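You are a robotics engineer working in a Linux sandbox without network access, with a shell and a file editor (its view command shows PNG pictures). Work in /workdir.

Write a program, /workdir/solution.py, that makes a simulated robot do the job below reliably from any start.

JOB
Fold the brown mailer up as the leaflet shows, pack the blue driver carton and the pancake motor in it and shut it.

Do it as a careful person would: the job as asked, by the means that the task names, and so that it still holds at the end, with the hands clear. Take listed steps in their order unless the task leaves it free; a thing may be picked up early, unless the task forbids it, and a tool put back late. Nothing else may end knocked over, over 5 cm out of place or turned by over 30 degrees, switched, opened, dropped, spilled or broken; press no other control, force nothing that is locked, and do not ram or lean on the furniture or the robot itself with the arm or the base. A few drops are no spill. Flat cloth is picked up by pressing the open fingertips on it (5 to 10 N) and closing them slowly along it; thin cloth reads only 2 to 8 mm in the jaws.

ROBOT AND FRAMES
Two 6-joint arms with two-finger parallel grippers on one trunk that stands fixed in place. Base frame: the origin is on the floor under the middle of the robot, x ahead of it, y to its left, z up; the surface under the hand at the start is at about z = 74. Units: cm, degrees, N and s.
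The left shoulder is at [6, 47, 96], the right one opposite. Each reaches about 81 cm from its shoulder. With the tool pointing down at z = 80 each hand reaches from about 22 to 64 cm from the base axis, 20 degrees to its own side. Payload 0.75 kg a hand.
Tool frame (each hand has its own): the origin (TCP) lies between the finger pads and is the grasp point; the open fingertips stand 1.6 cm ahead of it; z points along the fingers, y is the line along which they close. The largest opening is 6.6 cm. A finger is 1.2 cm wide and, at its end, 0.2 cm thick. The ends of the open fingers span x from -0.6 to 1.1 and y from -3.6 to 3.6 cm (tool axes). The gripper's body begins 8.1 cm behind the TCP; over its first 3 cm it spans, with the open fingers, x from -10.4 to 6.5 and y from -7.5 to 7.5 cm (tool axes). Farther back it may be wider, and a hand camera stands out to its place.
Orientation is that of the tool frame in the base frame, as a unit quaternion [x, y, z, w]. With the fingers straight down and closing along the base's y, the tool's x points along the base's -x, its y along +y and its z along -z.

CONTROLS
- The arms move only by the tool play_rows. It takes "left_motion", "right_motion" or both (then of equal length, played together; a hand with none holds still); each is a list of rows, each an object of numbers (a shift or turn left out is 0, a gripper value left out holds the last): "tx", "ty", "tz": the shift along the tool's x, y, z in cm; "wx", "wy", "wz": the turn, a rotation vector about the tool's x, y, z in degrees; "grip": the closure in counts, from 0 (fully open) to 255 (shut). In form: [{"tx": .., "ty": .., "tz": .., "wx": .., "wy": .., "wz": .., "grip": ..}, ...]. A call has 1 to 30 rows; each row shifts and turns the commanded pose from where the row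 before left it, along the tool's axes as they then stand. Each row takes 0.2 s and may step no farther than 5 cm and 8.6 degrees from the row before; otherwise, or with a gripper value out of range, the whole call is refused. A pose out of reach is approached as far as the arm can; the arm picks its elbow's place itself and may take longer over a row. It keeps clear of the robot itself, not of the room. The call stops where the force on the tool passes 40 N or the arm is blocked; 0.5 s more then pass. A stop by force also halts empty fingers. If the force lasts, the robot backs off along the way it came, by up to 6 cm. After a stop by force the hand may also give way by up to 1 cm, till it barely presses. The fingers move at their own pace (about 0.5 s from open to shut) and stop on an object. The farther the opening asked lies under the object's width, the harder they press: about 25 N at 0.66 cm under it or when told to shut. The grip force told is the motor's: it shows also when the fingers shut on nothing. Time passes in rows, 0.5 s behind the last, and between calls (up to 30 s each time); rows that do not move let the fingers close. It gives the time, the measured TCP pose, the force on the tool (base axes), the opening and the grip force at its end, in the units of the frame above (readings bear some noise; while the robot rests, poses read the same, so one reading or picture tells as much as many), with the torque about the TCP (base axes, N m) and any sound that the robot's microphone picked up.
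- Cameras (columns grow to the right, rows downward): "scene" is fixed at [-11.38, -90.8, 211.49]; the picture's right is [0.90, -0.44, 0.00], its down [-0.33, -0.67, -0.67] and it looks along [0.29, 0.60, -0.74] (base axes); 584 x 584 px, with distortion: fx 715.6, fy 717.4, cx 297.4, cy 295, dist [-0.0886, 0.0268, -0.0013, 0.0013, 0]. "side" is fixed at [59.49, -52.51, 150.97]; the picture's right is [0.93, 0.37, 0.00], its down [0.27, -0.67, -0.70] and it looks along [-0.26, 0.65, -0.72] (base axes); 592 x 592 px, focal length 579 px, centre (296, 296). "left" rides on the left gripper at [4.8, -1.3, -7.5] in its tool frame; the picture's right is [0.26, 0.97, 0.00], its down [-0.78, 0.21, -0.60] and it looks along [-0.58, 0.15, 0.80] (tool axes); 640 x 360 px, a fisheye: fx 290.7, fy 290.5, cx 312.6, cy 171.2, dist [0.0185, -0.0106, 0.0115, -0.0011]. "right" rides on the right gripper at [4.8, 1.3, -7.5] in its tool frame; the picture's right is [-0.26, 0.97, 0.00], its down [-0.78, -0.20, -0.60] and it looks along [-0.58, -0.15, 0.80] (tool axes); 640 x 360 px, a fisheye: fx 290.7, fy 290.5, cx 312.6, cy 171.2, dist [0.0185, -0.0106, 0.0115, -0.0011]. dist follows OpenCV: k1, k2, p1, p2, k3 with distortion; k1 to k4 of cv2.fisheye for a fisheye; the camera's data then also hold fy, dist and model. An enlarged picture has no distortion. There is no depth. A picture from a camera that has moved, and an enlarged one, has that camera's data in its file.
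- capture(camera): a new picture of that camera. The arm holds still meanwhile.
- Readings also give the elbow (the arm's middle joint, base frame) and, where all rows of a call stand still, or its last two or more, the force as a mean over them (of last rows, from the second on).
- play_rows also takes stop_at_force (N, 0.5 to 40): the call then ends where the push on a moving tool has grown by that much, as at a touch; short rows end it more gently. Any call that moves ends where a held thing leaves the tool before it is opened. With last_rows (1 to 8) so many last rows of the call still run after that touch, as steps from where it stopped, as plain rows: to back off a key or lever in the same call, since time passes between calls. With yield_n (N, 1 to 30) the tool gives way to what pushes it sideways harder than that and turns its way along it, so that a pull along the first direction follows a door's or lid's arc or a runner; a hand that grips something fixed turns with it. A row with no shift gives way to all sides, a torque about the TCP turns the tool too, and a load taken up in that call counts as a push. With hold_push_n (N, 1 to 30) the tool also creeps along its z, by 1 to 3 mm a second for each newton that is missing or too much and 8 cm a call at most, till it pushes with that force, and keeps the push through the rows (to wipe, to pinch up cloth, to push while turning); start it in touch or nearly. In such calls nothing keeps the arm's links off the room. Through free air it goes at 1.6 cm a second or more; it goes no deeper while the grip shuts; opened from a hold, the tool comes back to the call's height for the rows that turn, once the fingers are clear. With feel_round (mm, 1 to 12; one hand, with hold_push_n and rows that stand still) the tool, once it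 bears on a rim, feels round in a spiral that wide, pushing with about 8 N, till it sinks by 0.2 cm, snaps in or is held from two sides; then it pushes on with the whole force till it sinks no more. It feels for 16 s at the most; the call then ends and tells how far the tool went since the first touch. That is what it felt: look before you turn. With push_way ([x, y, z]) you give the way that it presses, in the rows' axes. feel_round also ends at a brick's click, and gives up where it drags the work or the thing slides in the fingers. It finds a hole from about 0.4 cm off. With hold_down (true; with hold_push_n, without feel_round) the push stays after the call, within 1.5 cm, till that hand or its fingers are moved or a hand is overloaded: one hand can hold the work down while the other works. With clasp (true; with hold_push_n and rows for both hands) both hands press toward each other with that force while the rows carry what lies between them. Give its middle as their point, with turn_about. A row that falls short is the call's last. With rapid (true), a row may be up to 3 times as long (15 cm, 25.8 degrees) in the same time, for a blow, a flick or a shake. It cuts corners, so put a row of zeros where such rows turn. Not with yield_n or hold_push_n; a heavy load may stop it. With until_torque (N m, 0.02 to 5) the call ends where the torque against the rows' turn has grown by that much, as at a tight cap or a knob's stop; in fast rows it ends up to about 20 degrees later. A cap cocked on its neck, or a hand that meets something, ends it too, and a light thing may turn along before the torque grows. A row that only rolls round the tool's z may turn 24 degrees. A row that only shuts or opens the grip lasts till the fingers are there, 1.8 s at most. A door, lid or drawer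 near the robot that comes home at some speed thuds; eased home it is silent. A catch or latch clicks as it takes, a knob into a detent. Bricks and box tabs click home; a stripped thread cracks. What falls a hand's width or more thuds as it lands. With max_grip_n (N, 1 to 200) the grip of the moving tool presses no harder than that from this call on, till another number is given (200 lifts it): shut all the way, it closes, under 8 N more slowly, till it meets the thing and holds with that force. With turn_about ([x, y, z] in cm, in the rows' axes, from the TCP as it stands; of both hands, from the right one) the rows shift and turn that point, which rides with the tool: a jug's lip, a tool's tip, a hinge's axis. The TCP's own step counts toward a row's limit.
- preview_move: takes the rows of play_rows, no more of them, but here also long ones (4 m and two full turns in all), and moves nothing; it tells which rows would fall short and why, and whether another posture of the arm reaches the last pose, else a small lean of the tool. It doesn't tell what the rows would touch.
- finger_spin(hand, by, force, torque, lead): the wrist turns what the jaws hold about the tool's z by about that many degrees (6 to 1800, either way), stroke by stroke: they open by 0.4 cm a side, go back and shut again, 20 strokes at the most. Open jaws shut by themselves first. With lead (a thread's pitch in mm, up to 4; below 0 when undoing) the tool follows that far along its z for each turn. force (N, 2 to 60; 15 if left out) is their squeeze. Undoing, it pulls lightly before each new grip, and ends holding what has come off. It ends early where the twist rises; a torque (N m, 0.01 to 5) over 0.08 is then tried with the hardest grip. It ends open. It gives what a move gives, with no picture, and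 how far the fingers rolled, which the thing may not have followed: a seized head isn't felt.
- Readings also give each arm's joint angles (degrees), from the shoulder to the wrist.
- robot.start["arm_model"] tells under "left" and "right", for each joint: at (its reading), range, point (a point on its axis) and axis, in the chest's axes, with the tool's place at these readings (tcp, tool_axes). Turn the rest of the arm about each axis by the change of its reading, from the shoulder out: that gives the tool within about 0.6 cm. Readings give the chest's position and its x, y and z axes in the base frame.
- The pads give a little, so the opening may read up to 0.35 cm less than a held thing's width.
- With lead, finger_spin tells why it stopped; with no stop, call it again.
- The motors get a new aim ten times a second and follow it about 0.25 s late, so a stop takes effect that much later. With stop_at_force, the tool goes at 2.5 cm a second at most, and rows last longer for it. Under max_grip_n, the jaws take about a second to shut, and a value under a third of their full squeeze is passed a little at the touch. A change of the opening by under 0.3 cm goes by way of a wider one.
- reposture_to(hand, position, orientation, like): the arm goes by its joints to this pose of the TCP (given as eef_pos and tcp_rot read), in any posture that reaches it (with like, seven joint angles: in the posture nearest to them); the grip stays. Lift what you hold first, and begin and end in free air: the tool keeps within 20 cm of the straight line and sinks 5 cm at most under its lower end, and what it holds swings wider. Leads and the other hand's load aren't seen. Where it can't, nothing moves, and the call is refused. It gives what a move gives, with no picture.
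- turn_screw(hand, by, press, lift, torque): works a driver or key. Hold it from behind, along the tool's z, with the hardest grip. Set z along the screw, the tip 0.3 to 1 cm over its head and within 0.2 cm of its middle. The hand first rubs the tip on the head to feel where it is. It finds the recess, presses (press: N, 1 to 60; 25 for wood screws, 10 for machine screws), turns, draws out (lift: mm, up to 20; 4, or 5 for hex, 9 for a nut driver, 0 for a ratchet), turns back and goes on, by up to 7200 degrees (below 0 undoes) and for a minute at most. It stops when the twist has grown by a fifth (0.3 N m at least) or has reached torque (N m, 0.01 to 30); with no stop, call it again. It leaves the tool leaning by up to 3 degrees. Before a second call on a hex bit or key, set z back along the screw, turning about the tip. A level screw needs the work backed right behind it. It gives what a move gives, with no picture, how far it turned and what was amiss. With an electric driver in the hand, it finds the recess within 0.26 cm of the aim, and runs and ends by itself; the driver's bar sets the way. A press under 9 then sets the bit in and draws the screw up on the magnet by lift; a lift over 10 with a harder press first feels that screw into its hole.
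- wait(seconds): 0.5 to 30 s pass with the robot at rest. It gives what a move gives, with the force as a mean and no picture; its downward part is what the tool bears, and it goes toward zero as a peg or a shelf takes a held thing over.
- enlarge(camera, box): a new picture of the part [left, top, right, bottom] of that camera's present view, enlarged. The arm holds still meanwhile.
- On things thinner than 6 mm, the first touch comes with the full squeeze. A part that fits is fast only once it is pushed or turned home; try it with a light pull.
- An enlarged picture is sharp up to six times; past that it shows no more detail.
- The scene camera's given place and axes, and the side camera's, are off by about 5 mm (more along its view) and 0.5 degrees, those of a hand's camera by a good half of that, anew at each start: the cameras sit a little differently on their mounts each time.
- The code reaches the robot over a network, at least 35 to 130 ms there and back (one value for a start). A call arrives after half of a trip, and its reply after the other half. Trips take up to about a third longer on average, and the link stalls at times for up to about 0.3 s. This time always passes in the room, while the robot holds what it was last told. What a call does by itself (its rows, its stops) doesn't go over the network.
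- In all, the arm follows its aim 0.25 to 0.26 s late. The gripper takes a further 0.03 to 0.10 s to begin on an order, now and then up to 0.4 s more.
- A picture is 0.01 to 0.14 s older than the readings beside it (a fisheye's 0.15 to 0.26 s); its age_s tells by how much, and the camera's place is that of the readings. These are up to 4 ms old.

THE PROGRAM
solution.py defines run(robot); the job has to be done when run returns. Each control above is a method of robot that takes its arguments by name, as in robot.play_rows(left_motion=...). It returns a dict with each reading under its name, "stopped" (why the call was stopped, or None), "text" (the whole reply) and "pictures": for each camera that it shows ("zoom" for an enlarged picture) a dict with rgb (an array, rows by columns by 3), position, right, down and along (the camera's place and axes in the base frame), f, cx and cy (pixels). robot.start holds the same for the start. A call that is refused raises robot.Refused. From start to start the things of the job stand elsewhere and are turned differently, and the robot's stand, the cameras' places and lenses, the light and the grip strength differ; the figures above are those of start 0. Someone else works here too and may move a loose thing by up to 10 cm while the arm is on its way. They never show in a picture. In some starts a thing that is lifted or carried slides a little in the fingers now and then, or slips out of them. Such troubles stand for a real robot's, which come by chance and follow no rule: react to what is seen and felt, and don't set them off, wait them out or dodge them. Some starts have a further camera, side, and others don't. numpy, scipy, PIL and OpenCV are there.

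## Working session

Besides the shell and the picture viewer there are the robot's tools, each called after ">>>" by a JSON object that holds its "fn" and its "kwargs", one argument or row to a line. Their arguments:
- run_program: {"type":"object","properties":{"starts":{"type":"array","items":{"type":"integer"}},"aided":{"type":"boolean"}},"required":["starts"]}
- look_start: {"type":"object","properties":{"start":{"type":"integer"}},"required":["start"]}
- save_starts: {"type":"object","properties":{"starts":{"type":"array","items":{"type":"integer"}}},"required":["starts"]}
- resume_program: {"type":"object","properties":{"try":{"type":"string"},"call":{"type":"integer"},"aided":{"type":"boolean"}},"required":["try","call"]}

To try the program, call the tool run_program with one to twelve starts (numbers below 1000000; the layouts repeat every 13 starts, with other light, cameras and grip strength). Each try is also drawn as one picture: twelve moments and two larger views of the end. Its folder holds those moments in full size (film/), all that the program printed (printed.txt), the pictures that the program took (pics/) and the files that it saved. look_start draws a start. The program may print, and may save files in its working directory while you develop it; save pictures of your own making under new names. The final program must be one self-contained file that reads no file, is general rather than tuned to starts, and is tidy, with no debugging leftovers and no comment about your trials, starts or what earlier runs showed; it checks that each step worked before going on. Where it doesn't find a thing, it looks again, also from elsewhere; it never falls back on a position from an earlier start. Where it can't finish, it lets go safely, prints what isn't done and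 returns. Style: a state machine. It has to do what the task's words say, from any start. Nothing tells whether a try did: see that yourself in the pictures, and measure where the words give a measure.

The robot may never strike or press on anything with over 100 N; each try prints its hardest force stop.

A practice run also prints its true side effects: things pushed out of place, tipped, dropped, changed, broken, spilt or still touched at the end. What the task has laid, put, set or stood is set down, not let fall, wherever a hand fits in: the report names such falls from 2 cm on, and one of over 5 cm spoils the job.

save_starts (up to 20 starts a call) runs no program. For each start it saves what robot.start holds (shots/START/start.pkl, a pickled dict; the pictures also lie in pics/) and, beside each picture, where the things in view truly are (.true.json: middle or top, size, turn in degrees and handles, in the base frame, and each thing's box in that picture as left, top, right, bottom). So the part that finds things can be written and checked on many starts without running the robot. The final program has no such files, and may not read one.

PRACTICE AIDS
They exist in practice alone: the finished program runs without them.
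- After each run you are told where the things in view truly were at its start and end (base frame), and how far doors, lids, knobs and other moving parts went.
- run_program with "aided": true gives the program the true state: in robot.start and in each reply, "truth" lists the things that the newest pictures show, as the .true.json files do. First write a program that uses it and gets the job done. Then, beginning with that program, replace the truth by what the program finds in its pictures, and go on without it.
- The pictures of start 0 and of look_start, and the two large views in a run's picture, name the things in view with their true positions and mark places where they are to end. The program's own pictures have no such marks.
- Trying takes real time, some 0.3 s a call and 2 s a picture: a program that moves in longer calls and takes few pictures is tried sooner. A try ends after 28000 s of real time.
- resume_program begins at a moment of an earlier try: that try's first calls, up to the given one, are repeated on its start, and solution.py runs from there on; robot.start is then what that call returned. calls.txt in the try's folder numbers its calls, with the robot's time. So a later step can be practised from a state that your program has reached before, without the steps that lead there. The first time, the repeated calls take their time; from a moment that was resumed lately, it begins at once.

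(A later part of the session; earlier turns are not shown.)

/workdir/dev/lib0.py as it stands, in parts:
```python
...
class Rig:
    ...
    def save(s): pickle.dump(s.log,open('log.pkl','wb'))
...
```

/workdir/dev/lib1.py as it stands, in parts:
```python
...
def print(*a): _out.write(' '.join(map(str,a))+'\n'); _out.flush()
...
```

```bash
cd /workdir && cat src/45_plan.py
```

```text
# ---------------------------------------------------------------- the state machine

ROCKING = {"floor": (0, 25), "back": (0, 40), "lid": (-5, 25)}
STANDING = {"front": (50, 110), "back": (50, 105)}
CLOSING = {"front": (75, 95), "back": (75, 95), "lid": (-10, 95), "tuck": (-20, 115)}


def ears_of(wall):
    return {f"{side} {wall} ear": (-45, 20) for side in HANDS}


def in_the_way(thing, place):
    return np.linalg.norm(place[:2] - thing.parking) > 5 and (thing is MOTOR or place[1] < 42)


class Job(Hands):
    """Each state checks its goal against what was last seen.

    If it is met, the next state follows; if not, the state acts, looks and is entered again.
    """

    def __init__(self, robot):
        super().__init__(robot)
        self.places = {}
        self.clicked = set()
        self.packed = set()
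        self.tries = Counter()

    def attempt(self, what, most=4, loose=()):
        """Count a try at something, and note the creases that it may move, with their limits."""
        self.tries[what] += 1
        print(f"--- {what} {self.tries[what]}")  #D
        if self.tries[what] > most:
            raise GiveUp(what)
        self.loose.update(loose)

    def angle(self, name):
        return self.box.angles[name]

    def off(self, place, cm, degrees):
        return np.linalg.norm(self.box.place[:2] - place[:2]) > cm or abs(self.box.place[2] - place[2]) > degrees

    def calibrate(self):
        self.attempt("finding the mailer", 3)
        self.learn_arms((0, 5, -5)[self.tries["finding the mailer"] - 1])
        return self.clear_table

    def clear_table(self):
        for thing in (MOTOR, CARTON):
            if thing not in self.places:
                self.places[thing] = self.search(thing)
            if in_the_way(thing, self.places[thing]):
                self.attempt(f"moving the {thing.name} aside", 6)
                self.pick(thing, self.places.pop(thing))
                self.put_aside(thing, thing.parking)
                return self.clear_table
        self.look()
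        return self.place_blank

    def place_blank(self):
        slack = 0.9 + self.tries["placing the blank"] / 10
        if not self.off(WORK_PLACE, slack, 2.5 * slack):
            return self.front_wall
        self.attempt("placing the blank", 8, ROCKING if self.angle("back") > 3 else ())
        self.drag(WORK_PLACE)
        self.look()
        return self.place_blank

    def start_back(self, least):
        """Bring the back wall a step nearer to this angle. Tells whether there was anything to do."""
        if self.angle("back") >= least:
            return False
        if self.holder:
            self.lift([self.holder], 6)
        if self.box.spot("tuck", 25.4, 8, floor=0)[2] < 1.1:
            self.attempt("creasing the back wall", 7, ROCKING)
            self.crease_back()
        else:
            self.attempt("deepening the back wall's crease", 4, ROCKING)
            self.deepen_back()
        self.look()
        return True

    def front_wall(self):
        if self.angle("front") > 72:
            return self.back_wall
        if self.off(WORK_PLACE, 2, 5):
            return self.place_blank
        if self.angle("front") > 20 or not self.start_back(10):
            self.attempt("raising the front wall", 5, {**ROCKING, "front": (0, 110), **ears_of("front")})
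            self.raise_front()
            self.look()
        return self.front_wall

    def back_wall(self):
        if self.angle("back") > 79 and self.tries["setting the back wall"]:
            return self.square_up
        if self.off(WORK_PLACE, 3.5, 9):
            if self.holder:
                self.lift([self.holder], 6)
            return self.place_blank
        if self.start_back(4):
            return self.back_wall
        if self.angle("back") < 60:
            self.attempt("raising the back wall", 4, {**STANDING, "back": (0, 100), "lid": (-5, 20)})
            self.raise_back()
        else:
            self.attempt("setting the back wall", 4, {**STANDING, "lid": (-5, 20), **ears_of("back")})
            self.overbend_back()
        self.look()
        return self.back_wall

    def square_up(self):
        if not self.off(SQUARE_PLACE, 1.0, 2.5):
            return self.ears
        self.attempt("turning the mailer square", 8, STANDING)
        if self.holder:
            self.leave()
        self.drag(SQUARE_PLACE)
        self.look()
        return self.square_up

    def steady(self, hand):
        """See to it that this hand pins the floor. Tells whether it had to go there."""
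        if self.holder == hand:
            return False
        self.loose.update(STANDING)
        if self.holder:
            self.leave()
        self.enter(hand)
        self.look()
        return True

    def ears(self):
        if self.off(SQUARE_PLACE, 2.5, 5):
            return self.square_up
        for hand in HANDS:
            for wall in WALLS:
                ear = f"{hand} {wall} ear"
                if self.angle(ear) < 72:
                    if not self.steady(other(hand)):
                        self.attempt(f"folding the {ear}", 4, {**STANDING, ear: (-45, 135)})
                        self.fold_ear(hand, wall)
                        self.look()
                    return self.ears
        return self.side_walls

    def rolled(self, side):
        return self.angle(side + " outer") > 83 and (side in self.clicked or self.angle(side + " top") + self.angle(side + " inner") > 160)

    def side_walls(self):
        for hand in ("right", "left"):
            flap, rolled = {f"{hand} {name}": limits for name, limits in SIDE.items()}, self.rolled(hand)
            if rolled and (hand in self.clicked or self.tries[f"seating the {hand} wall"]):
                continue
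            leaning = [wall for wall in WALLS if self.angle(wall) < 82.5 and self.tries[f"squaring the {wall} wall for the {hand} one"] < 2]
            self.heard = ""
            self.clicked.discard(hand)
            if rolled:
                self.attempt(f"seating the {hand} wall", 4, flap)
                self.travel({hand: self.claw(hand, 22, 11, 50, 0)})
                self.seat_side(hand, 50)
            elif self.steady(other(hand)):
                return self.side_walls
            elif sum(map(self.angle, flap)) < 15:
                self.attempt(f"creasing the {hand} flap", 6, {hand + " inner": (0, 60)})
                self.crease_side(hand)
                self.look(self.side_view(hand))
                return self.side_walls
            elif leaning:
                for wall in leaning:
                    self.attempt(f"squaring the {wall} wall for the {hand} one", 4, STANDING)
                    self.square(hand, wall)
            else:
                self.attempt(f"rolling the {hand} wall", 4, {**STANDING, **flap})
                self.roll_side(hand)
            if self.heard.count("click") > 1:
                self.clicked.add(hand)
            self.look()
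            return self.side_walls
        return self.pack

    def pack(self):
        for thing in (CARTON, MOTOR):
            if thing not in self.packed:
                place = self.places.pop(thing) if thing in self.places else self.inspect(thing)
                u, v, _ = self.box.axes.T @ (vec(*place[:2], TABLE) - self.box.point(0, 0, 0))
                if abs(u) < 5.9 and abs(v) < 9:
                    self.packed.add(thing)
                else:
                    self.attempt(f"packing the {thing.name}", 6)
                    self.pick(thing, place)
                    self.put_in(thing)
                return self.pack
        self.look()
        return self.wings

    def inspect(self, thing):
        """Look for the thing in the mailer, and then on the table."""
        hand = thing.hand
        for lean in (tilt(-18, 20, -90), tilt(-8, 10, -90)):
            self.travel({other(hand): self.facing(other(hand), vec(0, 16, 8), 36, tilt(8, 12, -90))})
            self.travel({hand: self.facing(hand, vec(0, 2, 1), 32, lean)}, rest=1)
            place = find(self.sighting(hand).view, thing)
            self.dump_last(thing, place)  #D
            self.travel({hand: self.lookout(hand)})
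            if place is not None:
                return place
        return self.search(thing)

    def centred(self, place, cm):
        """See to it that the folded box stands at this place. Tells whether it did already."""
        if not self.off(place, cm, 3.5):
            return True
        self.attempt("centring the box", 12)
        self.shove(place)
        self.look()
        return False

    def wings(self):
        least = min(self.angle(hand + " wing") for hand in HANDS)
        if least > 85:
            return self.shut
        if self.centred(SQUARE_PLACE, 2):
            loose = {"back": (75, 95), "lid": (-10, 35), "left wing": (-20, 130), "right wing": (-20, 130)}
            if least < 38:
                self.attempt("turning the wings in", 4, loose)
                self.turn_wings()
            else:
                self.attempt("setting the wings", 4, loose)
                self.pinch_wings()
            self.look()
        return self.wings

    def shut(self):
        if self.angle("lid") > 86 and self.angle("tuck") > 68 and self.tries["pressing the lid home"]:
            return None
        if self.angle("lid") > 66:
            self.attempt("pressing the lid home", 4, CLOSING)
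            self.press_lid()
        elif not self.centred(LID_PLACE, 1.2):
            return self.shut
        elif self.angle("tuck") < 38:
            self.attempt("creasing the tuck", 4, CLOSING)
            self.crease_tuck()
        else:
            self.attempt("tucking the lid in", 5, CLOSING)
            self.tuck_in()
        self.look()
        return self.shut

    def recover(self, state):
        """After a stop: get the hands clear and see how things stand."""
        self.attempt("getting over mishaps", 12)
        self.let_go()
        if state != self.calibrate:
            self.look()

    def work(self):
        state, shaken = self.calibrate, False
        while state:
            try:
                if shaken:
                    self.recover(state)
                    shaken = False
                self.checkpoint(state)  #D
                state = state()
            except (Trouble, self.robot.Refused, np.linalg.LinAlgError) as trouble:
                print(f"{state.__name__}: {trouble}")
                shaken = True

    def give_up(self, reason):
        folding = [] if all(map(self.rolled, HANDS)) else ["folding the mailer up"]
        packing = [f"packing the {thing.name}" for thing in (CARTON, MOTOR) if thing not in self.packed]
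        print(f"Gave up {reason}. Not done: {', '.join(folding + packing + ['shutting the lid'])}.")
        try:
            self.let_go()
        except (Trouble, self.robot.Refused) as trouble:
            print(f"The hands may not be clear: {trouble}")


def run(robot):
    job = Job(robot)
    try:
        job.work()
    except GiveUp as reason:
        job.give_up(reason)
    else:
        print("The mailer is folded, packed and shut.")
```

```bash
cd /workdir && python3 -c "
from PIL import Image
d='runs/104_start57/pics/'
ims=[Image.open(d+n+'.png').convert('RGB') for n in ['222_zoom','223_right','231_zoom','232_right','283_zoom','284_right']]
print([i.size for i in ims])
W=Image.new('RGB',(3*640,584+360))
for k in range(3):
    W.paste(ims[2*k].resize((584,584)),(640*k,0)); W.paste(ims[2*k+1],(640*k,584))
W.save('pics/a.png')
"; sed -n 215,290p runs/104_start57/calls.txt | cut -c1-110; cat src/30_sight.py | head -330
```

```text
[(584, 584), (640, 360), (584, 584), (640, 360), (584, 584), (640, 360)]
215 491.1 s enlarge
216 491.2 s capture
217 491.3 s capture
218 499.8 s play_rows
219 502.0 s play_rows
220 504.2 s play_rows
221 506.3 s play_rows
222 507.3 s play_rows
223 507.4 s enlarge
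224 507.5 s capture
225 511.5 s play_rows
226 511.6 s enlarge
227 511.7 s capture
228 519.2 s play_rows
229 526.0 s play_rows
230 526.1 s enlarge
231 526.2 s capture
232 526.4 s capture
233 534.9 s play_rows
234 537.1 s play_rows
235 539.3 s play_rows
236 541.4 s play_rows
237 542.4 s play_rows
238 542.5 s enlarge
239 542.6 s capture
240 546.9 s play_rows
241 547.0 s enlarge
242 547.1 s capture
243 550.9 s play_rows
244 553.0 s play_rows
245 558.2 s play_rows
246 562.8 s wait
247 565.6 s play_rows
248 569.3 s play_rows
249 569.4 s enlarge
250 569.5 s capture
251 574.1 s play_rows
252 575.8 s play_rows
253 577.2 s play_rows
254 582.0 s play_rows
255 584.5 s play_rows
256 590.3 s play_rows
257 594.3 s play_rows
258 597.4 s play_rows
259 597.5 s capture
260 602.2 s play_rows
261 602.3 s enlarge
262 602.4 s capture
263 607.2 s play_rows
264 609.5 s play_rows
265 611.7 s play_rows
266 613.4 s play_rows
267 615.6 s play_rows
268 617.6 s play_rows
269 619.6 s play_rows
270 622.1 s play_rows
271 623.9 s play_rows
272 625.9 s play_rows
273 630.9 s play_rows
274 631.0 s enlarge
275 631.1 s capture
276 635.9 s play_rows
277 637.9 s play_rows
278 644.6 s play_rows
279 645.6 s play_rows
280 648.8 s play_rows
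281 655.3 s play_rows
282 657.5 s play_rows
283 659.6 s play_rows
284 661.1 s play_rows
285 665.1 s play_rows
286 668.3 s play_rows
287 674.0 s play_rows
288 677.0 s play_rows
289 681.0 s play_rows
290 684.3 s play_rows


# ---------------------------------------------------------------- seeing the mailer

def ramp(x, zero, one):
    return np.clip((x - zero) / (one - zero), 0, 1)


def grid(*ranges):
    return np.stack(np.meshgrid(*ranges, indexing="ij"), -1).reshape(-1, len(ranges))


def dot(a, b):
    return (a * b).sum(-1)


def units(v):
    return v / (np.linalg.norm(v, axis=-1, keepdims=True) + 1e-9)


class View:
    """A picture, its camera, and maps that tell card from table and from what is neither, such as the robot."""

    def __init__(self, shot):
        self.shot = shot
        self.told = vec(*shot["position"]), np.column_stack([shot["right"], shot["down"], shot["along"]])
        self.eye, self.axes = self.told
        self.rgb = cv2.GaussianBlur(shot["rgb"].astype(np.float32), (0, 0), 0.8)
        red, blue = self.rgb[..., 0], self.rgb[..., 2]
        warmth = (red - blue) / (red + blue + 20)
        spots = self.project(grid(np.arange(20, 62.0), np.arange(-42, 50.0), [TABLE]))
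        level = self.read(blue, spots)
        self.white = max(40, np.percentile(level[level > 0], 90)) if (level > 0).sum() > 20 else 255
        self.warmth = warmth - (np.median(self.read(warmth, spots)[level >= self.white]) if (level >= self.white).any() else 0)
        shade = 0.06 * ramp(red / self.white, 0.95, 0.75)  # shadows take on some of the card's colour
        self.card = ramp(self.warmth - shade, 0.065, 0.115) * ramp(red / self.white, 0.12, 0.2)
        self.table = (1 - ramp(self.warmth, 0.05, 0.1)) * ramp(blue / self.white, 0.35, 0.5)
        self.tone = blue / self.white
        self.bare = self.table * ramp(self.tone, 0.56, 0.66)

    def project(self, points):
        shot = self.shot
        x, y, z = np.moveaxis((points - self.eye) @ self.axes, -1, 0)
        if shot.get("model") == "fisheye":
            r = np.hypot(x, y) + 1e-9
            angle = np.minimum(np.arctan2(r, z), 1.4)
            scale = angle * np.polyval([*shot["dist"][::-1], 1], angle ** 2) / r
            x, y = x * scale, y * scale
        else:
            x, y = x / np.maximum(z, 0.01), y / np.maximum(z, 0.01)
            if "dist" in shot:
                k1, k2, p1, p2, k3 = shot["dist"]
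                r2 = np.minimum(x * x + y * y, 1.5)
                g = np.polyval([k3, k2, k1, 1], r2)
                x, y = x * g + 2 * p1 * x * y + p2 * (r2 + 2 * x * x), y * g + p1 * (r2 + 2 * y * y) + 2 * p2 * x * y
        return np.stack([shot["f"] * x + shot["cx"], shot.get("fy", shot["f"]) * y + shot["cy"]], -1)

    @staticmethod
    def read(image, pixels):
        """The image's values at these pixels; 0 outside it."""
        flat = np.clip(pixels, -9, 9999).astype(np.float32).reshape(-1, 2)
        rows = np.resize(flat, (len(flat) // 1000 + 1, 1000, 2))
        return cv2.remap(image, rows, None, cv2.INTER_LINEAR).ravel()[:len(flat)].reshape(pixels.shape[:-1])


class Cut:
    """The flat blank as a raster of panel numbers, with points along its edges and over its faces."""

    def __init__(self):
        self.raster = np.full((500, 500), -1, np.int16)
        for k, panel in enumerate(PANELS.values()):
            cv2.fillPoly(self.raster, [np.round((panel.outline[:, ::-1] * 10 + (249.5, 149.5)) * 16).astype(np.int32)], k, shift=4)
        names = list(PANELS)
        self.parent = np.array([names.index(panel.parent or "floor") for panel in PANELS.values()])
        self.moves = np.eye(len(names), dtype=bool)
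        for k in range(1, len(names)):
            self.moves[:, k] |= self.moves[:, self.parent[k]]
        rows = []
        for k, panel in enumerate(PANELS.values()):
            corners = np.c_[panel.outline, np.zeros(len(panel.outline))]
            sense = np.sign(np.cross(corners, np.roll(corners, -1, 0))[:, 2].sum())
            for a, b in zip(corners, np.roll(corners, -1, 0)):
                count = int(np.linalg.norm(b - a) / 0.9)
                for share in (np.arange(count) + 0.5) / max(1, count):
                    point, out = a + share * (b - a), sense * np.cross(unit(b - a), UP)
                    beside = self.panel_at(point + 0.14 * out)
                    crease = k > 0 and beside == self.parent[k] and abs(out @ panel.axis) < 0.1
                    if crease or beside < 0 or self.parent[beside] != k:
                        rows.append((k, crease, *point, *out))
        rows = np.array(rows, float)
        self.owner, self.crease, self.point, self.out = rows[:, 0].astype(int), rows[:, 1] > 0, rows[:, 2:5], rows[:, 5:8]
        face = grid(np.arange(-11.6, 29, 1.3), np.arange(-22.1, 23, 1.3), [0])
        self.face = face[np.all([self.panel_at(face + (du, dv, 0)) >= 0 for du, dv in grid((-0.4, 0.4), (-0.4, 0.4))], 0)]
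        self.face_owner = self.panel_at(self.face)

    def panel_at(self, points):
        return self.raster[np.clip(points[..., 0] * 10 + 150, 0, 499).astype(int), np.clip(points[..., 1] * 10 + 250, 0, 499).astype(int)]


CUT = Cut()
Edges = namedtuple("Edges", "owner point along across free dark")


class Shape:
    """The mailer in one state, ready to be compared with pictures."""

    def __init__(self, box):
        self.R, self.t = map(np.array, zip(*box.frames().values()))
        R, k = self.R[CUT.owner], CUT.owner
        self.point = np.einsum("nij,nj->ni", R, CUT.point) + self.t[k]
        self.out, self.normal, self.parent_normal = np.einsum("nij,nj->ni", R, CUT.out), R[:, :, 2], self.R[CUT.parent[k], :, 2]
        self.along = np.cross(self.normal, self.out)
        self.keep = ~CUT.crease | (dot(self.normal, self.parent_normal) < cos(30))
        self.face = np.einsum("nij,nj->ni", self.R[CUT.face_owner], CUT.face) + self.t[CUT.face_owner]

    def hits(self, eye, points):
        """For each panel and each line of sight, how many cm before the point it goes through the panel; NaN if it doesn't."""
        start, rays = np.einsum("kji,kj->ki", self.R, eye - self.t)[:, None], (points - eye) @ self.R
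        share = -start[..., 2] / (rays[..., 2] + 1e-9)
        hit = (CUT.panel_at(start + share[..., None] * rays) == np.arange(len(self.R))[:, None]) & (share > 0)
        return np.where(hit, (1 - share) * np.linalg.norm(points - eye, axis=1), np.nan)

    def edges(self, eye):
        """The edges that an eye sees. free: against the table. dark: the cut face shows."""
        k, crease = CUT.owner[self.keep], CUT.crease[self.keep]
        point, along, out, normal, other = (a[self.keep] for a in (self.point, self.along, self.out, self.normal, self.parent_normal))
        ray = units(point - eye)
        across = units(np.cross(ray, along))
        across *= np.sign(dot(across, out) + 1e-9)[:, None]
        beyond, here = np.split(self.hits(eye, np.vstack([point + 0.3 * across, point])), 2, axis=1)
        rows = np.arange(len(k))
        here[k, rows] = beyond[k, rows] = np.nan
        fold = crease & ~np.isnan(beyond[CUT.parent[k], rows])
        here[CUT.parent[k[crease]], rows[crease]] = beyond[CUT.parent[k[crease]], rows[crease]] = np.nan
        seen = ~((beyond > 0.1) | (here > 0.1)).any(0) & (np.abs(dot(ray, along)) < 0.95)
        corner = -np.sign(dot(normal, ray))[:, None] * (normal + other) / np.maximum(0.6, 1 + dot(normal, other))[:, None]
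        swell = np.where(fold, dot(corner, across), np.where(crease, 1, np.abs(dot(normal, across))))
        free, dark = ~fold & np.isnan(beyond).all(0), ~crease & (dot(out, ray) < -0.35)
        return Edges(*(a[seen] for a in (k, point + CARD / 2 * swell[:, None] * across, along, across, free, dark)))


def match(view, edges, reach):
    """How far off each edge the picture shows one (cm), how clearly (0 to 1), whether it could show, and the cm per pixel."""
    at, across, along = (view.project(edges.point + 0.1 * way) for way in (0, edges.across, edges.along))
    across, along = 10 * (across - at), 10 * (along - at)
    pixel = 1 / np.maximum(1, np.linalg.norm(across, axis=1))
    step = np.maximum(0.7 * np.median(pixel), reach / 14) if len(pixel) else 1
    count, probe = int(reach / step) + 1, int(np.ceil(0.5 / step))
    offsets = step * np.arange(-count - probe, count + probe + 1)
    line = at[:, None] + offsets[:, None] * across[:, None]
    tone = sum(view.read(view.tone, line + share * along[:, None]) for share in (-0.22, 0, 0.22)) / 3
    card, table = view.read(view.card, line), view.read(view.table, line)
    known = np.minimum(*(np.minimum(1, card[:, i] + view.read(view.bare, line[:, i])) for i in (count, count + 2 * probe)))

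    def shifted(values, by):
        return values[:, probe + by:len(offsets) - probe + by]

    rise = shifted(tone, 1) - shifted(tone, -1)
    within = np.maximum(shifted(card, -probe), shifted(card, -(probe + 1) // 2))
    contrast = np.where((edges.free | edges.dark)[:, None], rise, np.abs(rise)) / (shifted(tone, 1) + shifted(tone, -1) + 0.2)
    valid = within * np.where(edges.free[:, None], np.maximum(shifted(table, probe), 0.4 * shifted(card, probe)), shifted(card, probe))
    offsets = offsets[probe:-probe]
    clear = np.maximum(0, contrast) * valid
    clear *= np.pad((clear[:, 1:-1] >= clear[:, :-2]) & (clear[:, 1:-1] >= clear[:, 2:]), ((0, 0), (1, 1)))
    clear = np.tanh(clear / 0.07) * np.exp(-(offsets / reach) ** 2)
    best, rows = np.clip(clear.argmax(1), 1, len(offsets) - 2), np.arange(len(at))
    a, b, c = (np.abs(rise[rows, best + i]) for i in (-1, 0, 1))
    offset = offsets[best] + step * np.clip((a - c) / np.minimum(2 * (a - 2 * b + c), -1e-6), -1, 1)
    return offset, clear[rows, best], known, pixel


def moved_by(hinges):
    """Which panels these creases move."""
    return CUT.moves[[HINGES.index(name) for name in hinges]].any(0)


def shares(eye, edges, offset, clear):
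    """Edges that lie one behind the other share the one line that the picture shows there."""
    hit, share = clear > 0.2, np.ones(len(clear))
    shown = edges.point + offset[:, None] * edges.across
    sight, across, along = (a[hit].astype(np.float32) for a in (shown - eye, edges.across, edges.along))
    far, rays = np.linalg.norm(sight, axis=1), units(sight)
    way = np.cross(rays, across)
    i, j = np.nonzero(np.abs((far[:, None] * np.cross(way, rays)) @ rays.T) < 0.12)
    overlap = 1 - np.abs(dot(way[i], rays[j])) * far[i] / (0.9 * np.abs(dot(way, along))[i] + 1e-6)
    same = np.maximum(0, overlap) * (np.abs(dot(across[i], across[j])) > 0.95)
    share[hit] = clear[hit] / np.maximum(clear[hit], np.bincount(i, same * clear[hit][j], len(far)))
    return share


def agreement(views, box):
    """For each panel: how many edge points the pictures bear out, how many they could, and how many points of card lie where none is."""
    shape, total = Shape(box), np.zeros((len(PANELS), 3))
    for view in views:
        edges = shape.edges(view.eye)
        offset, clear, known, _ = match(view, edges, 0.45)
        worth = np.where(edges.free, 1.5, 1) * shares(view.eye, edges, offset, clear)
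        np.add.at(total[:, :2], edges.owner, worth[:, None] * np.c_[clear, np.maximum(clear, known)])
        np.add.at(total[:, 2], CUT.face_owner, np.maximum(view.read(view.bare, view.project(shape.face)), shape.face[:, 2] < TABLE - 0.5))
    return total


def merits(views, box):
    return agreement(views, box) @ (1.2, -0.4, -1)


def locate(views, box, span, swivel, unsure=()):
    """Slide and turn the mailer over the table till its outline fits, from coarse to fine."""
    box, sure = box.copy(), ~moved_by(unsure)
    while span > 0.5:
        count = int(np.clip(span / 1.5, 4, 8))
        step = span / count
        trials = grid(*[np.linspace(-span, span, 2 * count + 1)] * 2, np.linspace(-swivel, swivel, 2 * int(np.ceil(swivel / step / 3)) + 1))
        turns, centre, shape = Rotation.from_euler("z", trials[:, 2], degrees=True).as_matrix(), box.point(0, 0, 0), Shape(box)
        votes = -0.05 * np.abs(trials / (step, step, 3 * step)).sum(1)
        for view in views:
            edges = shape.edges(view.eye)
            point, across = (a[edges.free & sure[edges.owner]][::1 + (step > 1)] for a in (edges.point, edges.across))
            sides = np.vstack([point - max(step, 0.4) * across, point + max(step, 0.4) * across]) - centre
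            pixels = view.project(sides @ turns.transpose(0, 2, 1) + (centre + trials * (1, 1, 0))[:, None])
            inside, outside = np.split(view.read(view.card - view.table, pixels), 2, axis=1)
            votes += (inside - outside).sum(1)
        box.place += trials[votes.argmax()]
        span, swivel = 1.5 * step, min(swivel, 6 * step)
    return box


def scan(views, box, name, loose):
    """The state in which this crease, and the loose ones that hang on it, fit best."""
    panel, moved = PANELS[name], moved_by([name])
    later = [other for other, hangs in zip(HINGES, moved) if hangs and other != name and other in loose]
    states = [box]
    if name in loose:
        lever = np.linalg.norm(np.cross(panel.axis, CUT.point[moved[CUT.owner]] - panel.pivot), axis=1).max()
        angles = np.sort(np.r_[box.angles[name], np.arange(*loose[name], np.degrees(0.5 / max(lever, 5)))])
        table, cost = np.array([merits(views, box.copy(**{name: a})) for a in angles]), np.abs(angles - box.angles[name]) / 12
        alone = table[:, ~moved_by(later)].sum(1) - cost
        peaks = [i for i in np.argsort(-alone) if alone[i] >= max(alone.max() - 12, alone[max(0, i - 1):i + 2].max())]
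        states = [box.copy(**{name: angles[i]}) for i in {np.argmax(table.sum(1) - cost), *peaks[:2 * bool(later)]}]
    for child in HINGES:
        if PANELS[child].parent == name and later:
            states = [scan(views, state, child, loose) for state in states]
    return likeliest(views, states, box)


def likeliest(views, states, expected):
    def score(state):
        return merits(views, state).sum() - sum(abs(state.angles[name] - expected.angles[name]) for name in HINGES) / 12

    return max(states, key=score) if len(states) > 1 else states[0]


def track(views, box, loose, span=2.5, swivel=7):
    """The mailer's state in these pictures. loose: the creases that may have moved far, with their limits."""
    unsure = [name for name in loose if name != "floor"]
    guess = max(box, locate(views, box, span, swivel, unsure), key=lambda state: merits(views, state)[~moved_by(unsure)].sum())
    doubt = {name: 3 if name in loose else 0.01 if name == "floor" else 1 for name in HINGES}
    state = refine(views, scan(views, guess, "floor", loose), doubt)
    near = {name: np.clip(state.angles[name] + vec(-12, 12), *loose[name]) for name in unsure}
    return refine(views, scan(views, state, "floor", near), doubt)


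def settle(equations, doubt, reaches):
    """Robust least squares on edge offsets. equations(x, reach) gives slopes, offsets, their spreads and weights."""
    x = np.zeros(len(doubt))
    for reach in reaches:
        slopes, offset, spread, clear = equations(x, reach)
        spread, step = np.hypot(spread, reach / 6), np.zeros(len(x))
        for _ in range(4):
            weight = clear * (clear > 0.25) / spread ** 2 / (1 + ((offset - slopes @ step) / spread) ** 2 / 2)
            information = slopes.T @ (slopes * weight[:, None]) + np.diag(doubt ** -2.0)
            step = np.linalg.solve(information, slopes.T @ (weight * offset) - x / doubt ** 2)
        x = x + step
    return x, np.linalg.inv(information)


def refine(views, box, doubt):
    """Fit the mailer's place and creases to the edges. doubt: degrees for each crease."""
    def state(x):
        return Mailer(*box.place + x[:3], {name: box.angles[name] + d for name, d in zip(HINGES, x[3:])})

    def equations(x, reach):
        shape, parts = Shape(state(x)), []
        axes = np.array([R @ panel.axis for R, panel in zip(shape.R, PANELS.values())])
        pivots = np.array([R @ panel.pivot for R, panel in zip(shape.R, PANELS.values())]) + shape.t
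        for i, view in enumerate(views):
            edges = shape.edges(view.eye)
            offset, clear, _, pixel = match(view, edges, reach)
            turning = np.radians(dot(np.cross(axes[:, None], edges.point - pivots[:, None]), edges.across)) * CUT.moves[:, edges.owner]
            slip = np.zeros((len(offset), 2 * len(views)))
            slip[:, 2 * i:2 * i + 2] = edges.across @ view.axes[:, :2]
            yawing = np.radians(np.cross(edges.point - box.point(0, 0, 0), edges.across)[:, 2])
            parts.append((np.c_[edges.across[:, :2], yawing, turning.T, slip], offset - slip @ x[3 + len(HINGES):],
                          np.hypot(0.04, 0.5 * pixel) * np.where(edges.free, 1, 2), clear))
        return map(np.concatenate, zip(*parts))

    x, _ = settle(equations, np.r_[0.5, 0.5, 2, [doubt[name] for name in HINGES], np.full(2 * len(views), 0.015)], (0.8, 0.6, 0.45, 0.35))
    return state(x)


def aim(view, box, doubt=vec(1.5, 1.5, 1.5, 4, 4, 4)):
    """Correct a camera's pose by the flat blank, which lies at box. Gives the covariance of that pose."""
    seen = locate([view], box, 7, 9)
    Q = rz(box.place[2] - seen.place[2])
    to_blank = view.eye - box.point(0, 0, 0)
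    moved = box.point(0, 0, 0) + Q @ (view.eye - seen.point(0, 0, 0))
    swing = np.degrees(np.cross(unit(moved - box.point(0, 0, 0)), unit(to_blank)))
    eye, axes, shape = view.eye, turn(swing) @ Q @ view.axes, Shape(box)

    def equations(x, reach):
        view.eye, view.axes = eye + x[:3], turn(x[3:]) @ axes
        edges = shape.edges(view.eye)
        offset, clear, _, pixel = match(view, edges, reach)
        slopes = -np.c_[edges.across, np.radians(np.cross(edges.point - view.eye, edges.across))]
        return slopes, offset, np.hypot(0.03, 0.5 * pixel), clear * edges.free

    x, covariance = settle(equations, doubt, (2, 1.5, 1, 0.7, 0.5, 0.35, 0.35))
    view.eye, view.axes = eye + x[:3], turn(x[3:]) @ axes
    return covariance


# ---------------------------------------------------------------- seeing the things to pack

Thing = namedtuple("Thing", "name hand length width parking")
MOTOR = Thing("pancake motor", "right", 4.8, 4.8, (47, -34))
CARTON = Thing("driver carton", "left", 7.2, 4.6, (42, 47))
THICK = 1.8


def shows_hub(view, at):
```

View /workdir/pics/a.png

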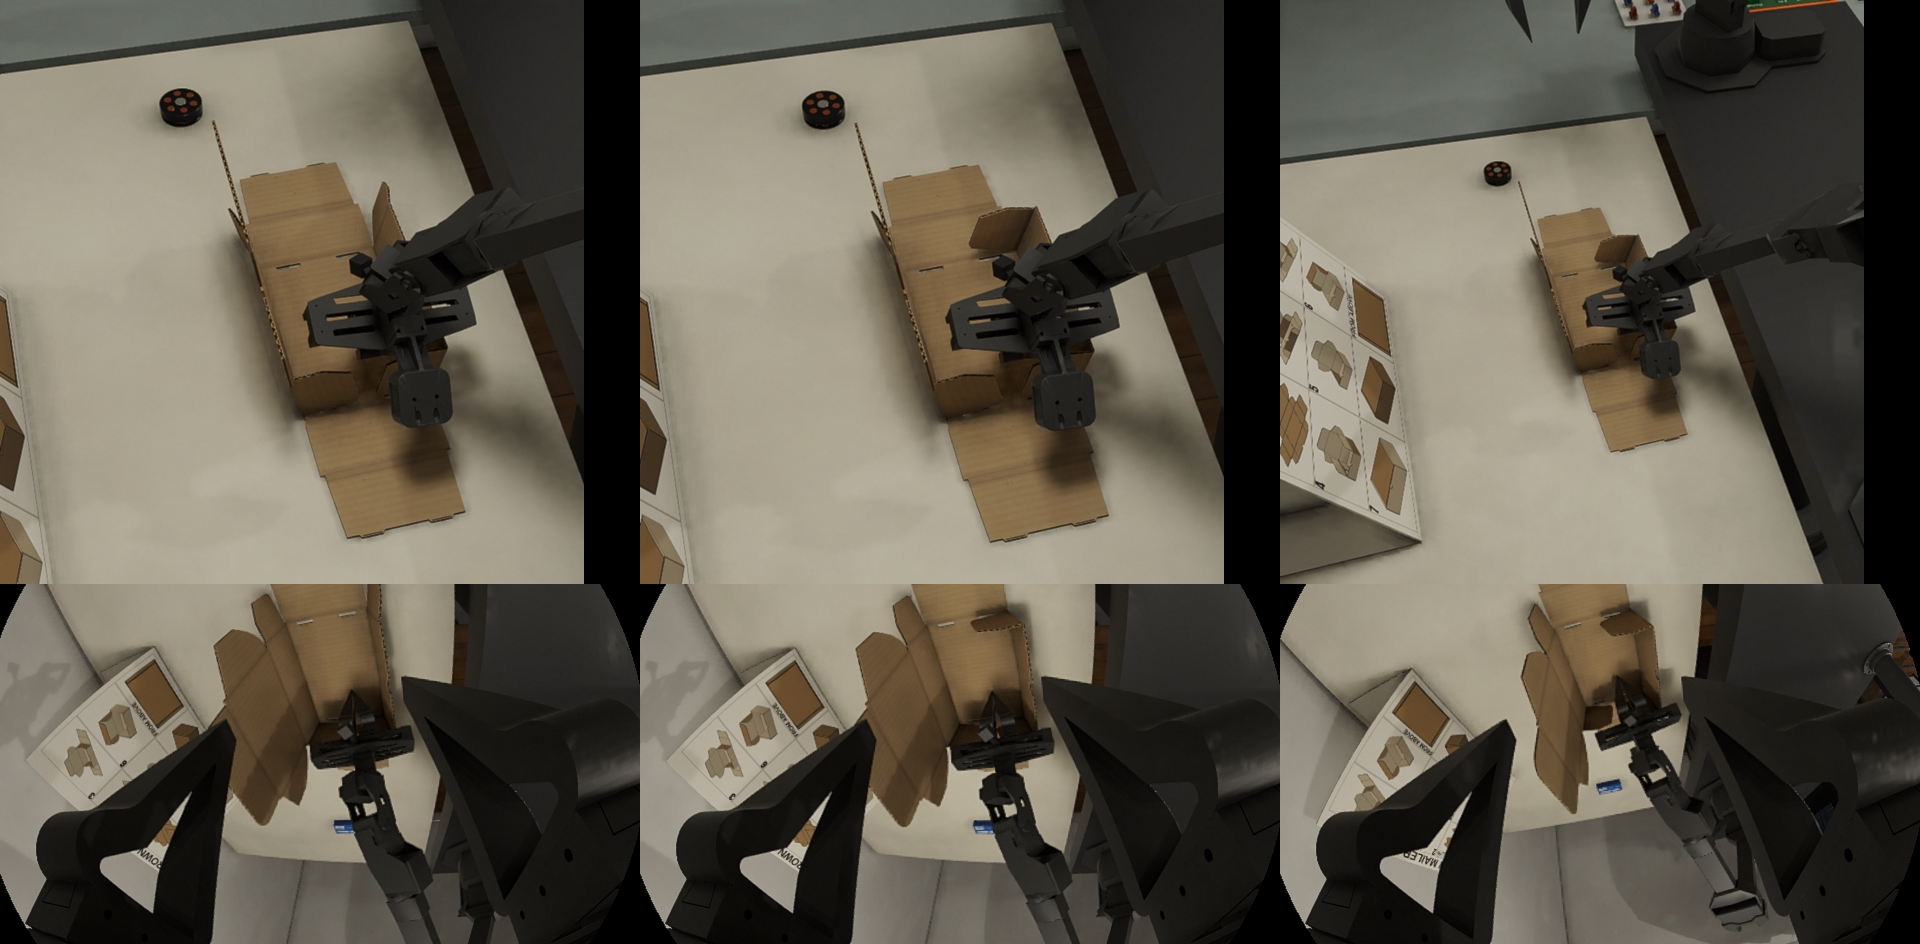

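```bash
cd /workdir && cat dev/b.sh && sh dev/b.sh PEEK=False && wc -l solution.py && cat dev/sum.py && cat dev/ev2.py && cat dev/lk.py && ls dev src
```

```text
#!/bin/bash
# dev build; extra python lines as arguments
cd /workdir; cat src/00_head.py dev/pre.py src/10_arm.py src/20_mailer.py src/3*.py src/4*.py dev/dbg.py > solution.py; for l in "$@"; do echo "$l" >> solution.py; done
1890 solution.py
import sys,glob,re
for d in sorted(glob.glob(f'/workdir/runs/{sys.argv[1]}_*'),key=lambda d:int(d.split('start')[-1])):
    L=open(d+'/out.txt').read().split('\n'); o=[]
    for l in L:
        m=re.match(r'--- (.*) (\d+)$',l)
        if m:
            if int(m[2])>1: o.append(m[1].replace('the ','')+' '+m[2])
        elif re.match(r'(STOP|poor|amiss|GAVE|Gave|DONE|[a-z_]+: )',l): o.append('<'+l[:int(sys.argv[2]) if len(sys.argv)>2 else 70]+'>')
        elif 'no click' in l: o.append('noclick')
        elif 'thud' in l: o.append('THUD')
    print(d.split('/')[-1],'; '.join(o))
# usage: ev2.py TAG pattern... ; replays make_out on saved looks, stores errors in dev/ev_TAG.pkl
exec(open('/workdir/dev/lk.py').read())
import os,io,contextlib
SH=lambda n:(n[0].upper()+''.join(w[0] for w in n.split()[1:]) if n not in('lid','tuck','floor') else n)
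from multiprocessing import Pool
cv2.setNumThreads(1)
if os.environ.get('X'): exec(open(os.environ['X']).read())
def one(f):
    d=load(f)
    if not d['true']: return None
    if os.environ.get('W') and not re.match(os.environ['W'],d['what']): return None
    s=Eyes.__new__(Eyes); s.box=mk(d['prior']); s.loose=dict(d['loose'])
    t=time.process_time()
    with contextlib.redirect_stdout(io.StringIO()): b=s.make_out(d['views'])
    t=time.process_time()-t
    return dict(f=f[14:-4],what=d['what'],t=t,ag=agreement(d['views'],b)[1:].sum(0),place=b.place-d['true'][0],est=b.angles,err={n:b.angles[n]-a for n,a in d['true'][1].items()},olderr={n:d['est'][1][n]-a for n,a in d['true'][1].items()},loose=list(d['loose']),fit=Eyes.fits(d['views'],b))
if __name__=='__main__':
    fs=sorted(f for a in sys.argv[2:] for f in glob.glob(f'/workdir/runs/{a}.pkl'))
    with Pool(2) as P: R=[r for r in P.imap(one,fs) if r]
    pickle.dump(R,open(f'/workdir/dev/ev_{sys.argv[1]}.pkl','wb'))
    def bad(e,r): return {SH(n):round(x) for n,x in e.items() if n in r['loose'] and abs(x)>(2.9 if n in('lid','back','front','floor') else 7)}
    for r in R:
        a,b=bad(r['olderr'],r),bad(r['err'],r)
        if a or b or not r['fit']: print(r['f'],r['what'][:22],'old',a,'new',b,'' if r['fit'] else 'NOFIT')
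    print(len(R),'old bad',sum(bool(bad(r['olderr'],r)) for r in R),'new bad',sum(bool(bad(r['err'],r)) for r in R),'time',np.mean([r['t'] for r in R]),'minfit',min(r['ag'][0]/r['ag'][1] for r in R))
exec(open('/workdir/dev/v.py').read())
def load(f):
    d=pickle.load(open(f if f.startswith('/') else '/workdir/runs/'+f+'.pkl','rb')); vs=[]
    for shot,eye,axes in d['views']:
        v=View({**shot,'rgb':cv2.imdecode(shot['rgb'],1)}); v.eye,v.axes=eye,axes; vs.append(v)
    d['views']=vs; return d
def maps(v): return (np.dstack([v.card,v.table,v.table])*255).astype(np.uint8)
def mk(t): return Mailer(*t[0],t[1])
def truebox(d): return Mailer(*d['true'][0],{**d['est'][1],**d['true'][1]})
dev:
L.py
L2.py
b.sh
c1.py
c2.py
c3.py
c4.py
cal_all.pkl
calfix.py
cam.py
dbg.py
e1.py
e10.py
e11.py
e2.py
e3.py
e4.py
e5.py
e6.py
e7.py
e8.py
e9.py
ed.py
ev.py
ev2.py
ev_all.pkl
ev_all.txt
ev_once.pkl
ev_shade.pkl
ev_shade.txt
final.py
final_104.py
fp.py
geo.py
kin.py
lib0.py
lib1.py
lk.py
m.py
mock.py
model.py
o.sh
ov.py
p_ear.py
p_sprung.py
pre.py
proj.py
r.py
res.py
s1.py
s2.py
s3.py
s4.py
sum.py
t1.py
t2.py
t3.py
t4.py
t5.py
t6.py
t7.py
t8.py
t9.py
v.py
x1.py
x2.py
x_once.py

src:
00_head.py
10_arm.py
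20_mailer.py
30_sight.py
35_eyes.py
40_job.py
45_plan.py
```

>>> {"fn": "run_program", "kwargs": {
  "starts": [57,60,61,62,63,64,65,66,67,68,69,70]
}}

```text
start 57: the program ran to its end; ended at 957 s after 388 calls; force stops 0; side effects: none; picture: runs/105_start57/film.png
truly, at the start (base frame, cm): brown mailer middle [35.7, 7.8, 74.1], turned -67.0 degrees; blue driver carton middle [40.0, 30.7, 74.9], turned 13.0 degrees; brown mailer inside top [36.1, 8.0, 74.3], turned -67.0 degrees; pancake motor middle [46.7, -20.7, 74.9], turned -82.0 degrees; brown mailer right front ear middle [32.1, -6.8, 74.1], turned to -0.0 degrees (shut 90.0, open 0.0); brown mailer front wall middle [27.4, 4.4, 74.1], turned to 0.0 degrees (shut 90.0, open 0.0); brown mailer right outer wall middle [40.7, -4.2, 74.1], turned to -0.0 degrees (shut 90.0, open 0.0); brown mailer right wall top middle [42.0, -7.4, 74.1], turned to 0.0 degrees (shut 90.0, open 0.0); brown mailer right inner wall middle [43.3, -10.6, 74.1], turned to 0.0 degrees (shut 90.0, open 0.0); brown mailer left back ear middle [39.3, 22.5, 74.1], turned to 0.0 degrees (shut 90.0, open 0.0); brown mailer left inner wall middle [28.1, 26.2, 74.1], turned to 0.0 degrees (shut 90.0, open 0.0); brown mailer left wall top middle [29.4, 23.1, 74.1], turned to 0.0 degrees (shut 90.0, open 0.0); brown mailer left outer wall middle [30.7, 19.9, 74.1], turned to -0.0 degrees (shut 90.0, open 0.0); brown mailer left lid wing middle [48.1, 24.9, 74.1], turned to 0.0 degrees (shut 90.0, open 0.0); brown mailer right back ear middle [48.6, 0.1, 74.1], turned to 0.0 degrees (shut 90.0, open 0.0); brown mailer left front ear middle [22.8, 15.6, 74.1], turned to -0.0 degrees (shut 90.0, open 0.0)
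truly, at the end (base frame, cm): brown mailer middle [32.8, 3.0, 74.1], turned -90.0 degrees; blue driver carton middle [32.5, 6.2, 75.2], turned 180.0 degrees; brown mailer inside top [33.2, 3.0, 74.3], turned -90.0 degrees; pancake motor middle [32.5, -0.5, 75.2], turned 97.0 degrees; brown mailer right wall top middle [32.8, -6.6, 80.4], turned to 92.6 degrees (shut 90.0, open 0.0); brown mailer left wall top middle [32.9, 12.5, 80.4], turned to 92.7 degrees (shut 90.0, open 0.0); brown mailer right front ear middle [29.4, -6.5, 77.3], turned to 89.5 degrees (shut 90.0, open 0.0); brown mailer left front ear middle [29.4, 12.5, 77.3], turned to 89.5 degrees (shut 90.0, open 0.0); brown mailer right lid wing middle [32.9, -5.6, 77.9], turned to 93.8 degrees (shut 90.0, open 0.0); brown mailer left lid wing middle [32.9, 11.5, 77.9], turned to 94.0 degrees (shut 90.0, open 0.0); brown mailer right outer wall middle [32.8, -6.9, 77.3], turned to 89.6 degrees (shut 90.0, open 0.0); brown mailer left outer wall middle [32.9, 12.8, 77.3], turned to 89.6 degrees (shut 90.0, open 0.0); brown mailer right inner wall middle [32.8, -6.2, 77.3], turned to 86.7 degrees (shut 90.0, open 0.0); brown mailer left inner wall middle [32.9, 12.1, 77.3], turned to 86.7 degrees (shut 90.0, open 0.0); brown mailer right back ear middle [36.0, -6.6, 77.1], turned to 89.5 degrees (shut 90.0, open 0.0); brown mailer lid middle [32.9, 3.0, 80.2], turned to 91.1 degrees (shut 90.0, open 0.0)
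truly, parts that move: brown mailer right front ear turns from 90 (shut) to 0 (open) degrees: -0 at the start, -35.6 to 155.3 on the way, 89.5 at the end; brown mailer front wall turns from 90 (shut) to 0 (open) degrees: 0 at the start, 0 to 148.9 on the way, 86.9 at the end; brown mailer right outer wall turns from 90 (shut) to 0 (open) degrees: -0 at the start, -0.1 to 90.5 on the way, 89.6 at the end; brown mailer right wall top turns from 90 (shut) to 0 (open) degrees: 0 at the start, -0.2 to 94.6 on the way, 92.6 at the end; brown mailer right inner wall turns from 90 (shut) to 0 (open) degrees: 0 at the start, 0 to 125.3 on the way, 86.7 at the end; brown mailer left back ear turns from 90 (shut) to 0 (open) degrees: 0 at the start, -27.8 to 151.9 on the way, 89.5 at the end; brown mailer left inner wall turns from 90 (shut) to 0 (open) degrees: 0 at the start, 0 to 126.1 on the way, 86.7 at the end; brown mailer left wall top turns from 90 (shut) to 0 (open) degrees: 0 at the start, -0.3 to 94.5 on the way, 92.7 at the end

start 60: the program ran to its end; ended at 975 s after 409 calls; force stops 0; side effects: none; picture: runs/105_start60/film.png
truly, at the start (base frame, cm): brown mailer middle [36.7, 10.2, 74.1], turned -70.0 degrees; blue driver carton middle [34.6, 44.5, 74.9], turned 2.0 degrees; brown mailer inside top [37.1, 10.4, 74.3], turned -70.0 degrees; pancake motor middle [28.2, -18.1, 74.9], turned -72.0 degrees; brown mailer right front ear middle [32.5, -4.2, 74.1], turned to -0.0 degrees (shut 90.0, open 0.0); brown mailer right outer wall middle [41.2, -2.0, 74.1], turned to 0.0 degrees (shut 90.0, open 0.0); brown mailer right wall top middle [42.4, -5.2, 74.2], turned to -0.0 degrees (shut 90.0, open 0.0); brown mailer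 right inner wall middle [43.6, -8.4, 74.2], turned to 0.0 degrees (shut 90.0, open 0.0); brown mailer front wall middle [28.2, 7.1, 74.1], turned to 0.0 degrees (shut 90.0, open 0.0); brown mailer right back ear middle [49.3, 2.0, 74.2], turned to 0.0 degrees (shut 90.0, open 0.0); brown mailer back wall middle [45.2, 13.4, 74.1], turned to -0.0 degrees (shut 90.0, open 0.0); brown mailer left back ear middle [40.9, 24.7, 74.1], turned to 0.0 degrees (shut 90.0, open 0.0); brown mailer left lid wing middle [49.8, 26.8, 74.2], turned to 0.0 degrees (shut 90.0, open 0.0); brown mailer left inner wall middle [29.8, 28.9, 74.1], turned to 0.0 degrees (shut 90.0, open 0.0); brown mailer left wall top middle [31.0, 25.7, 74.1], turned to -0.0 degrees (shut 90.0, open 0.0); brown mailer right lid wing middle [57.4, 6.1, 74.2], turned to 0.0 degrees (shut 90.0, open 0.0)
truly, at the end (base frame, cm): brown mailer middle [32.8, 2.4, 74.1], turned -91.0 degrees; blue driver carton middle [32.8, 5.7, 75.2], turned 179.0 degrees; brown mailer inside top [33.2, 2.4, 74.3], turned -91.0 degrees; pancake motor middle [32.4, -0.8, 75.2], turned 107.0 degrees; brown mailer left wall top middle [33.0, 11.9, 80.4], turned to 92.3 degrees (shut 90.0, open 0.0); brown mailer right wall top middle [32.7, -7.2, 80.4], turned to 92.1 degrees (shut 90.0, open 0.0); brown mailer left front ear middle [29.5, 11.9, 77.3], turned to 89.5 degrees (shut 90.0, open 0.0); brown mailer left lid wing middle [33.1, 10.9, 77.9], turned to 94.4 degrees (shut 90.0, open 0.0); brown mailer right front ear middle [29.3, -7.1, 77.3], turned to 89.5 degrees (shut 90.0, open 0.0); brown mailer left outer wall middle [33.0, 12.2, 77.3], turned to 89.6 degrees (shut 90.0, open 0.0); brown mailer right lid wing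 middle [32.8, -6.2, 77.9], turned to 93.3 degrees (shut 90.0, open 0.0); brown mailer left inner wall middle [33.0, 11.5, 77.3], turned to 87.1 degrees (shut 90.0, open 0.0); brown mailer right outer wall middle [32.7, -7.5, 77.3], turned to 89.6 degrees (shut 90.0, open 0.0); brown mailer right inner wall middle [32.7, -6.8, 77.3], turned to 87.3 degrees (shut 90.0, open 0.0); brown mailer left back ear middle [36.2, 11.8, 77.1], turned to 89.5 degrees (shut 90.0, open 0.0); brown mailer lid middle [32.9, 2.4, 80.2], turned to 91.5 degrees (shut 90.0, open 0.0)
truly, parts that move: brown mailer right front ear turns from 90 (shut) to 0 (open) degrees: -0 at the start, -41 to 157 on the way, 89.5 at the end; brown mailer right outer wall turns from 90 (shut) to 0 (open) degrees: 0 at the start, -0.1 to 90.9 on the way, 89.6 at the end; brown mailer right wall top turns from 90 (shut) to 0 (open) degrees: -0 at the start, -0.2 to 94.2 on the way, 92.1 at the end; brown mailer right inner wall turns from 90 (shut) to 0 (open) degrees: 0 at the start, 0 to 124.2 on the way, 87.3 at the end; brown mailer front wall turns from 90 (shut) to 0 (open) degrees: 0 at the start, 0 to 150.2 on the way, 87.1 at the end; brown mailer right back ear turns from 90 (shut) to 0 (open) degrees: 0 at the start, -18.2 to 153.4 on the way, 89.5 at the end; brown mailer back wall turns from 90 (shut) to 0 (open) degrees: -0 at the start, -0 to 144.3 on the way, 90.8 at the end; brown mailer left back ear turns from 90 (shut) to 0 (open) degrees: 0 at the start, -18.2 to 153.8 on the way, 89.5 at the end

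start 61: the program ran to its end; ended at 948 s after 395 calls; force stops 0; side effects: none; picture: runs/105_start61/film.png
truly, at the start (base frame, cm): brown mailer middle [32.9, 8.7, 74.1], turned -107.0 degrees; blue driver carton middle [37.6, 45.6, 74.9], turned 7.0 degrees; brown mailer inside top [33.2, 8.6, 74.3], turned -107.0 degrees; pancake motor middle [47.2, -21.2, 74.9], turned -110.0 degrees; brown mailer left inner wall middle [38.9, 27.7, 74.1], turned to 0.0 degrees (shut 90.0, open 0.0); brown mailer left wall top middle [37.8, 24.5, 74.1], turned to 0.0 degrees (shut 90.0, open 0.0); brown mailer right wall top middle [27.9, -7.0, 74.1], turned to 0.0 degrees (shut 90.0, open 0.0); brown mailer right outer wall middle [29.0, -3.7, 74.1], turned to -0.0 degrees (shut 90.0, open 0.0); brown mailer right inner wall middle [26.9, -10.3, 74.1], turned to 0.0 degrees (shut 90.0, open 0.0); brown mailer left outer wall middle [36.8, 21.1, 74.1], turned to -0.0 degrees (shut 90.0, open 0.0); brown mailer right front ear middle [20.7, -0.1, 74.1], turned to -0.0 degrees (shut 90.0, open 0.0); brown mailer left back ear middle [45.0, 17.6, 74.1], turned to 0.0 degrees (shut 90.0, open 0.0); brown mailer right back ear middle [37.7, -5.5, 74.1], turned to 0.0 degrees (shut 90.0, open 0.0); brown mailer left front ear middle [28.0, 23.0, 74.1], turned to -0.0 degrees (shut 90.0, open 0.0); brown mailer left lid wing middle [53.4, 13.8, 74.1], turned to 0.0 degrees (shut 90.0, open 0.0); brown mailer front wall middle [24.3, 11.5, 74.1], turned to 0.0 degrees (shut 90.0, open 0.0)
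truly, at the end (base frame, cm): brown mailer middle [32.7, 2.8, 74.1], turned -92.0 degrees; blue driver carton middle [32.0, 6.2, 75.2], turned 179.0 degrees; brown mailer inside top [33.1, 2.8, 74.3], turned -92.0 degrees; pancake motor middle [32.2, -0.3, 75.2], turned 67.0 degrees; brown mailer left wall top middle [33.0, 12.3, 80.4], turned to 92.1 degrees (shut 90.0, open 0.0); brown mailer right wall top middle [32.5, -6.7, 80.4], turned to 92.1 degrees (shut 90.0, open 0.0); brown mailer left front ear middle [29.5, 12.4, 77.4], turned to 89.5 degrees (shut 90.0, open 0.0); brown mailer right front ear middle [29.0, -6.6, 77.4], turned to 89.5 degrees (shut 90.0, open 0.0); brown mailer left lid wing middle [33.0, 11.4, 77.9], turned to 93.8 degrees (shut 90.0, open 0.0); brown mailer right lid wing middle [32.5, -5.8, 77.9], turned to 92.9 degrees (shut 90.0, open 0.0); brown mailer left outer wall middle [33.0, 12.7, 77.3], turned to 89.6 degrees (shut 90.0, open 0.0); brown mailer right outer wall middle [32.5, -7.0, 77.3], turned to 89.6 degrees (shut 90.0, open 0.0); brown mailer left inner wall middle [33.0, 12.0, 77.3], turned to 87.3 degrees (shut 90.0, open 0.0); brown mailer right inner wall middle [32.5, -6.3, 77.3], turned to 87.2 degrees (shut 90.0, open 0.0); brown mailer lid middle [32.7, 2.8, 80.2], turned to 91.1 degrees (shut 90.0, open 0.0); brown mailer left back ear middle [36.2, 12.2, 77.1], turned to 89.5 degrees (shut 90.0, open 0.0)
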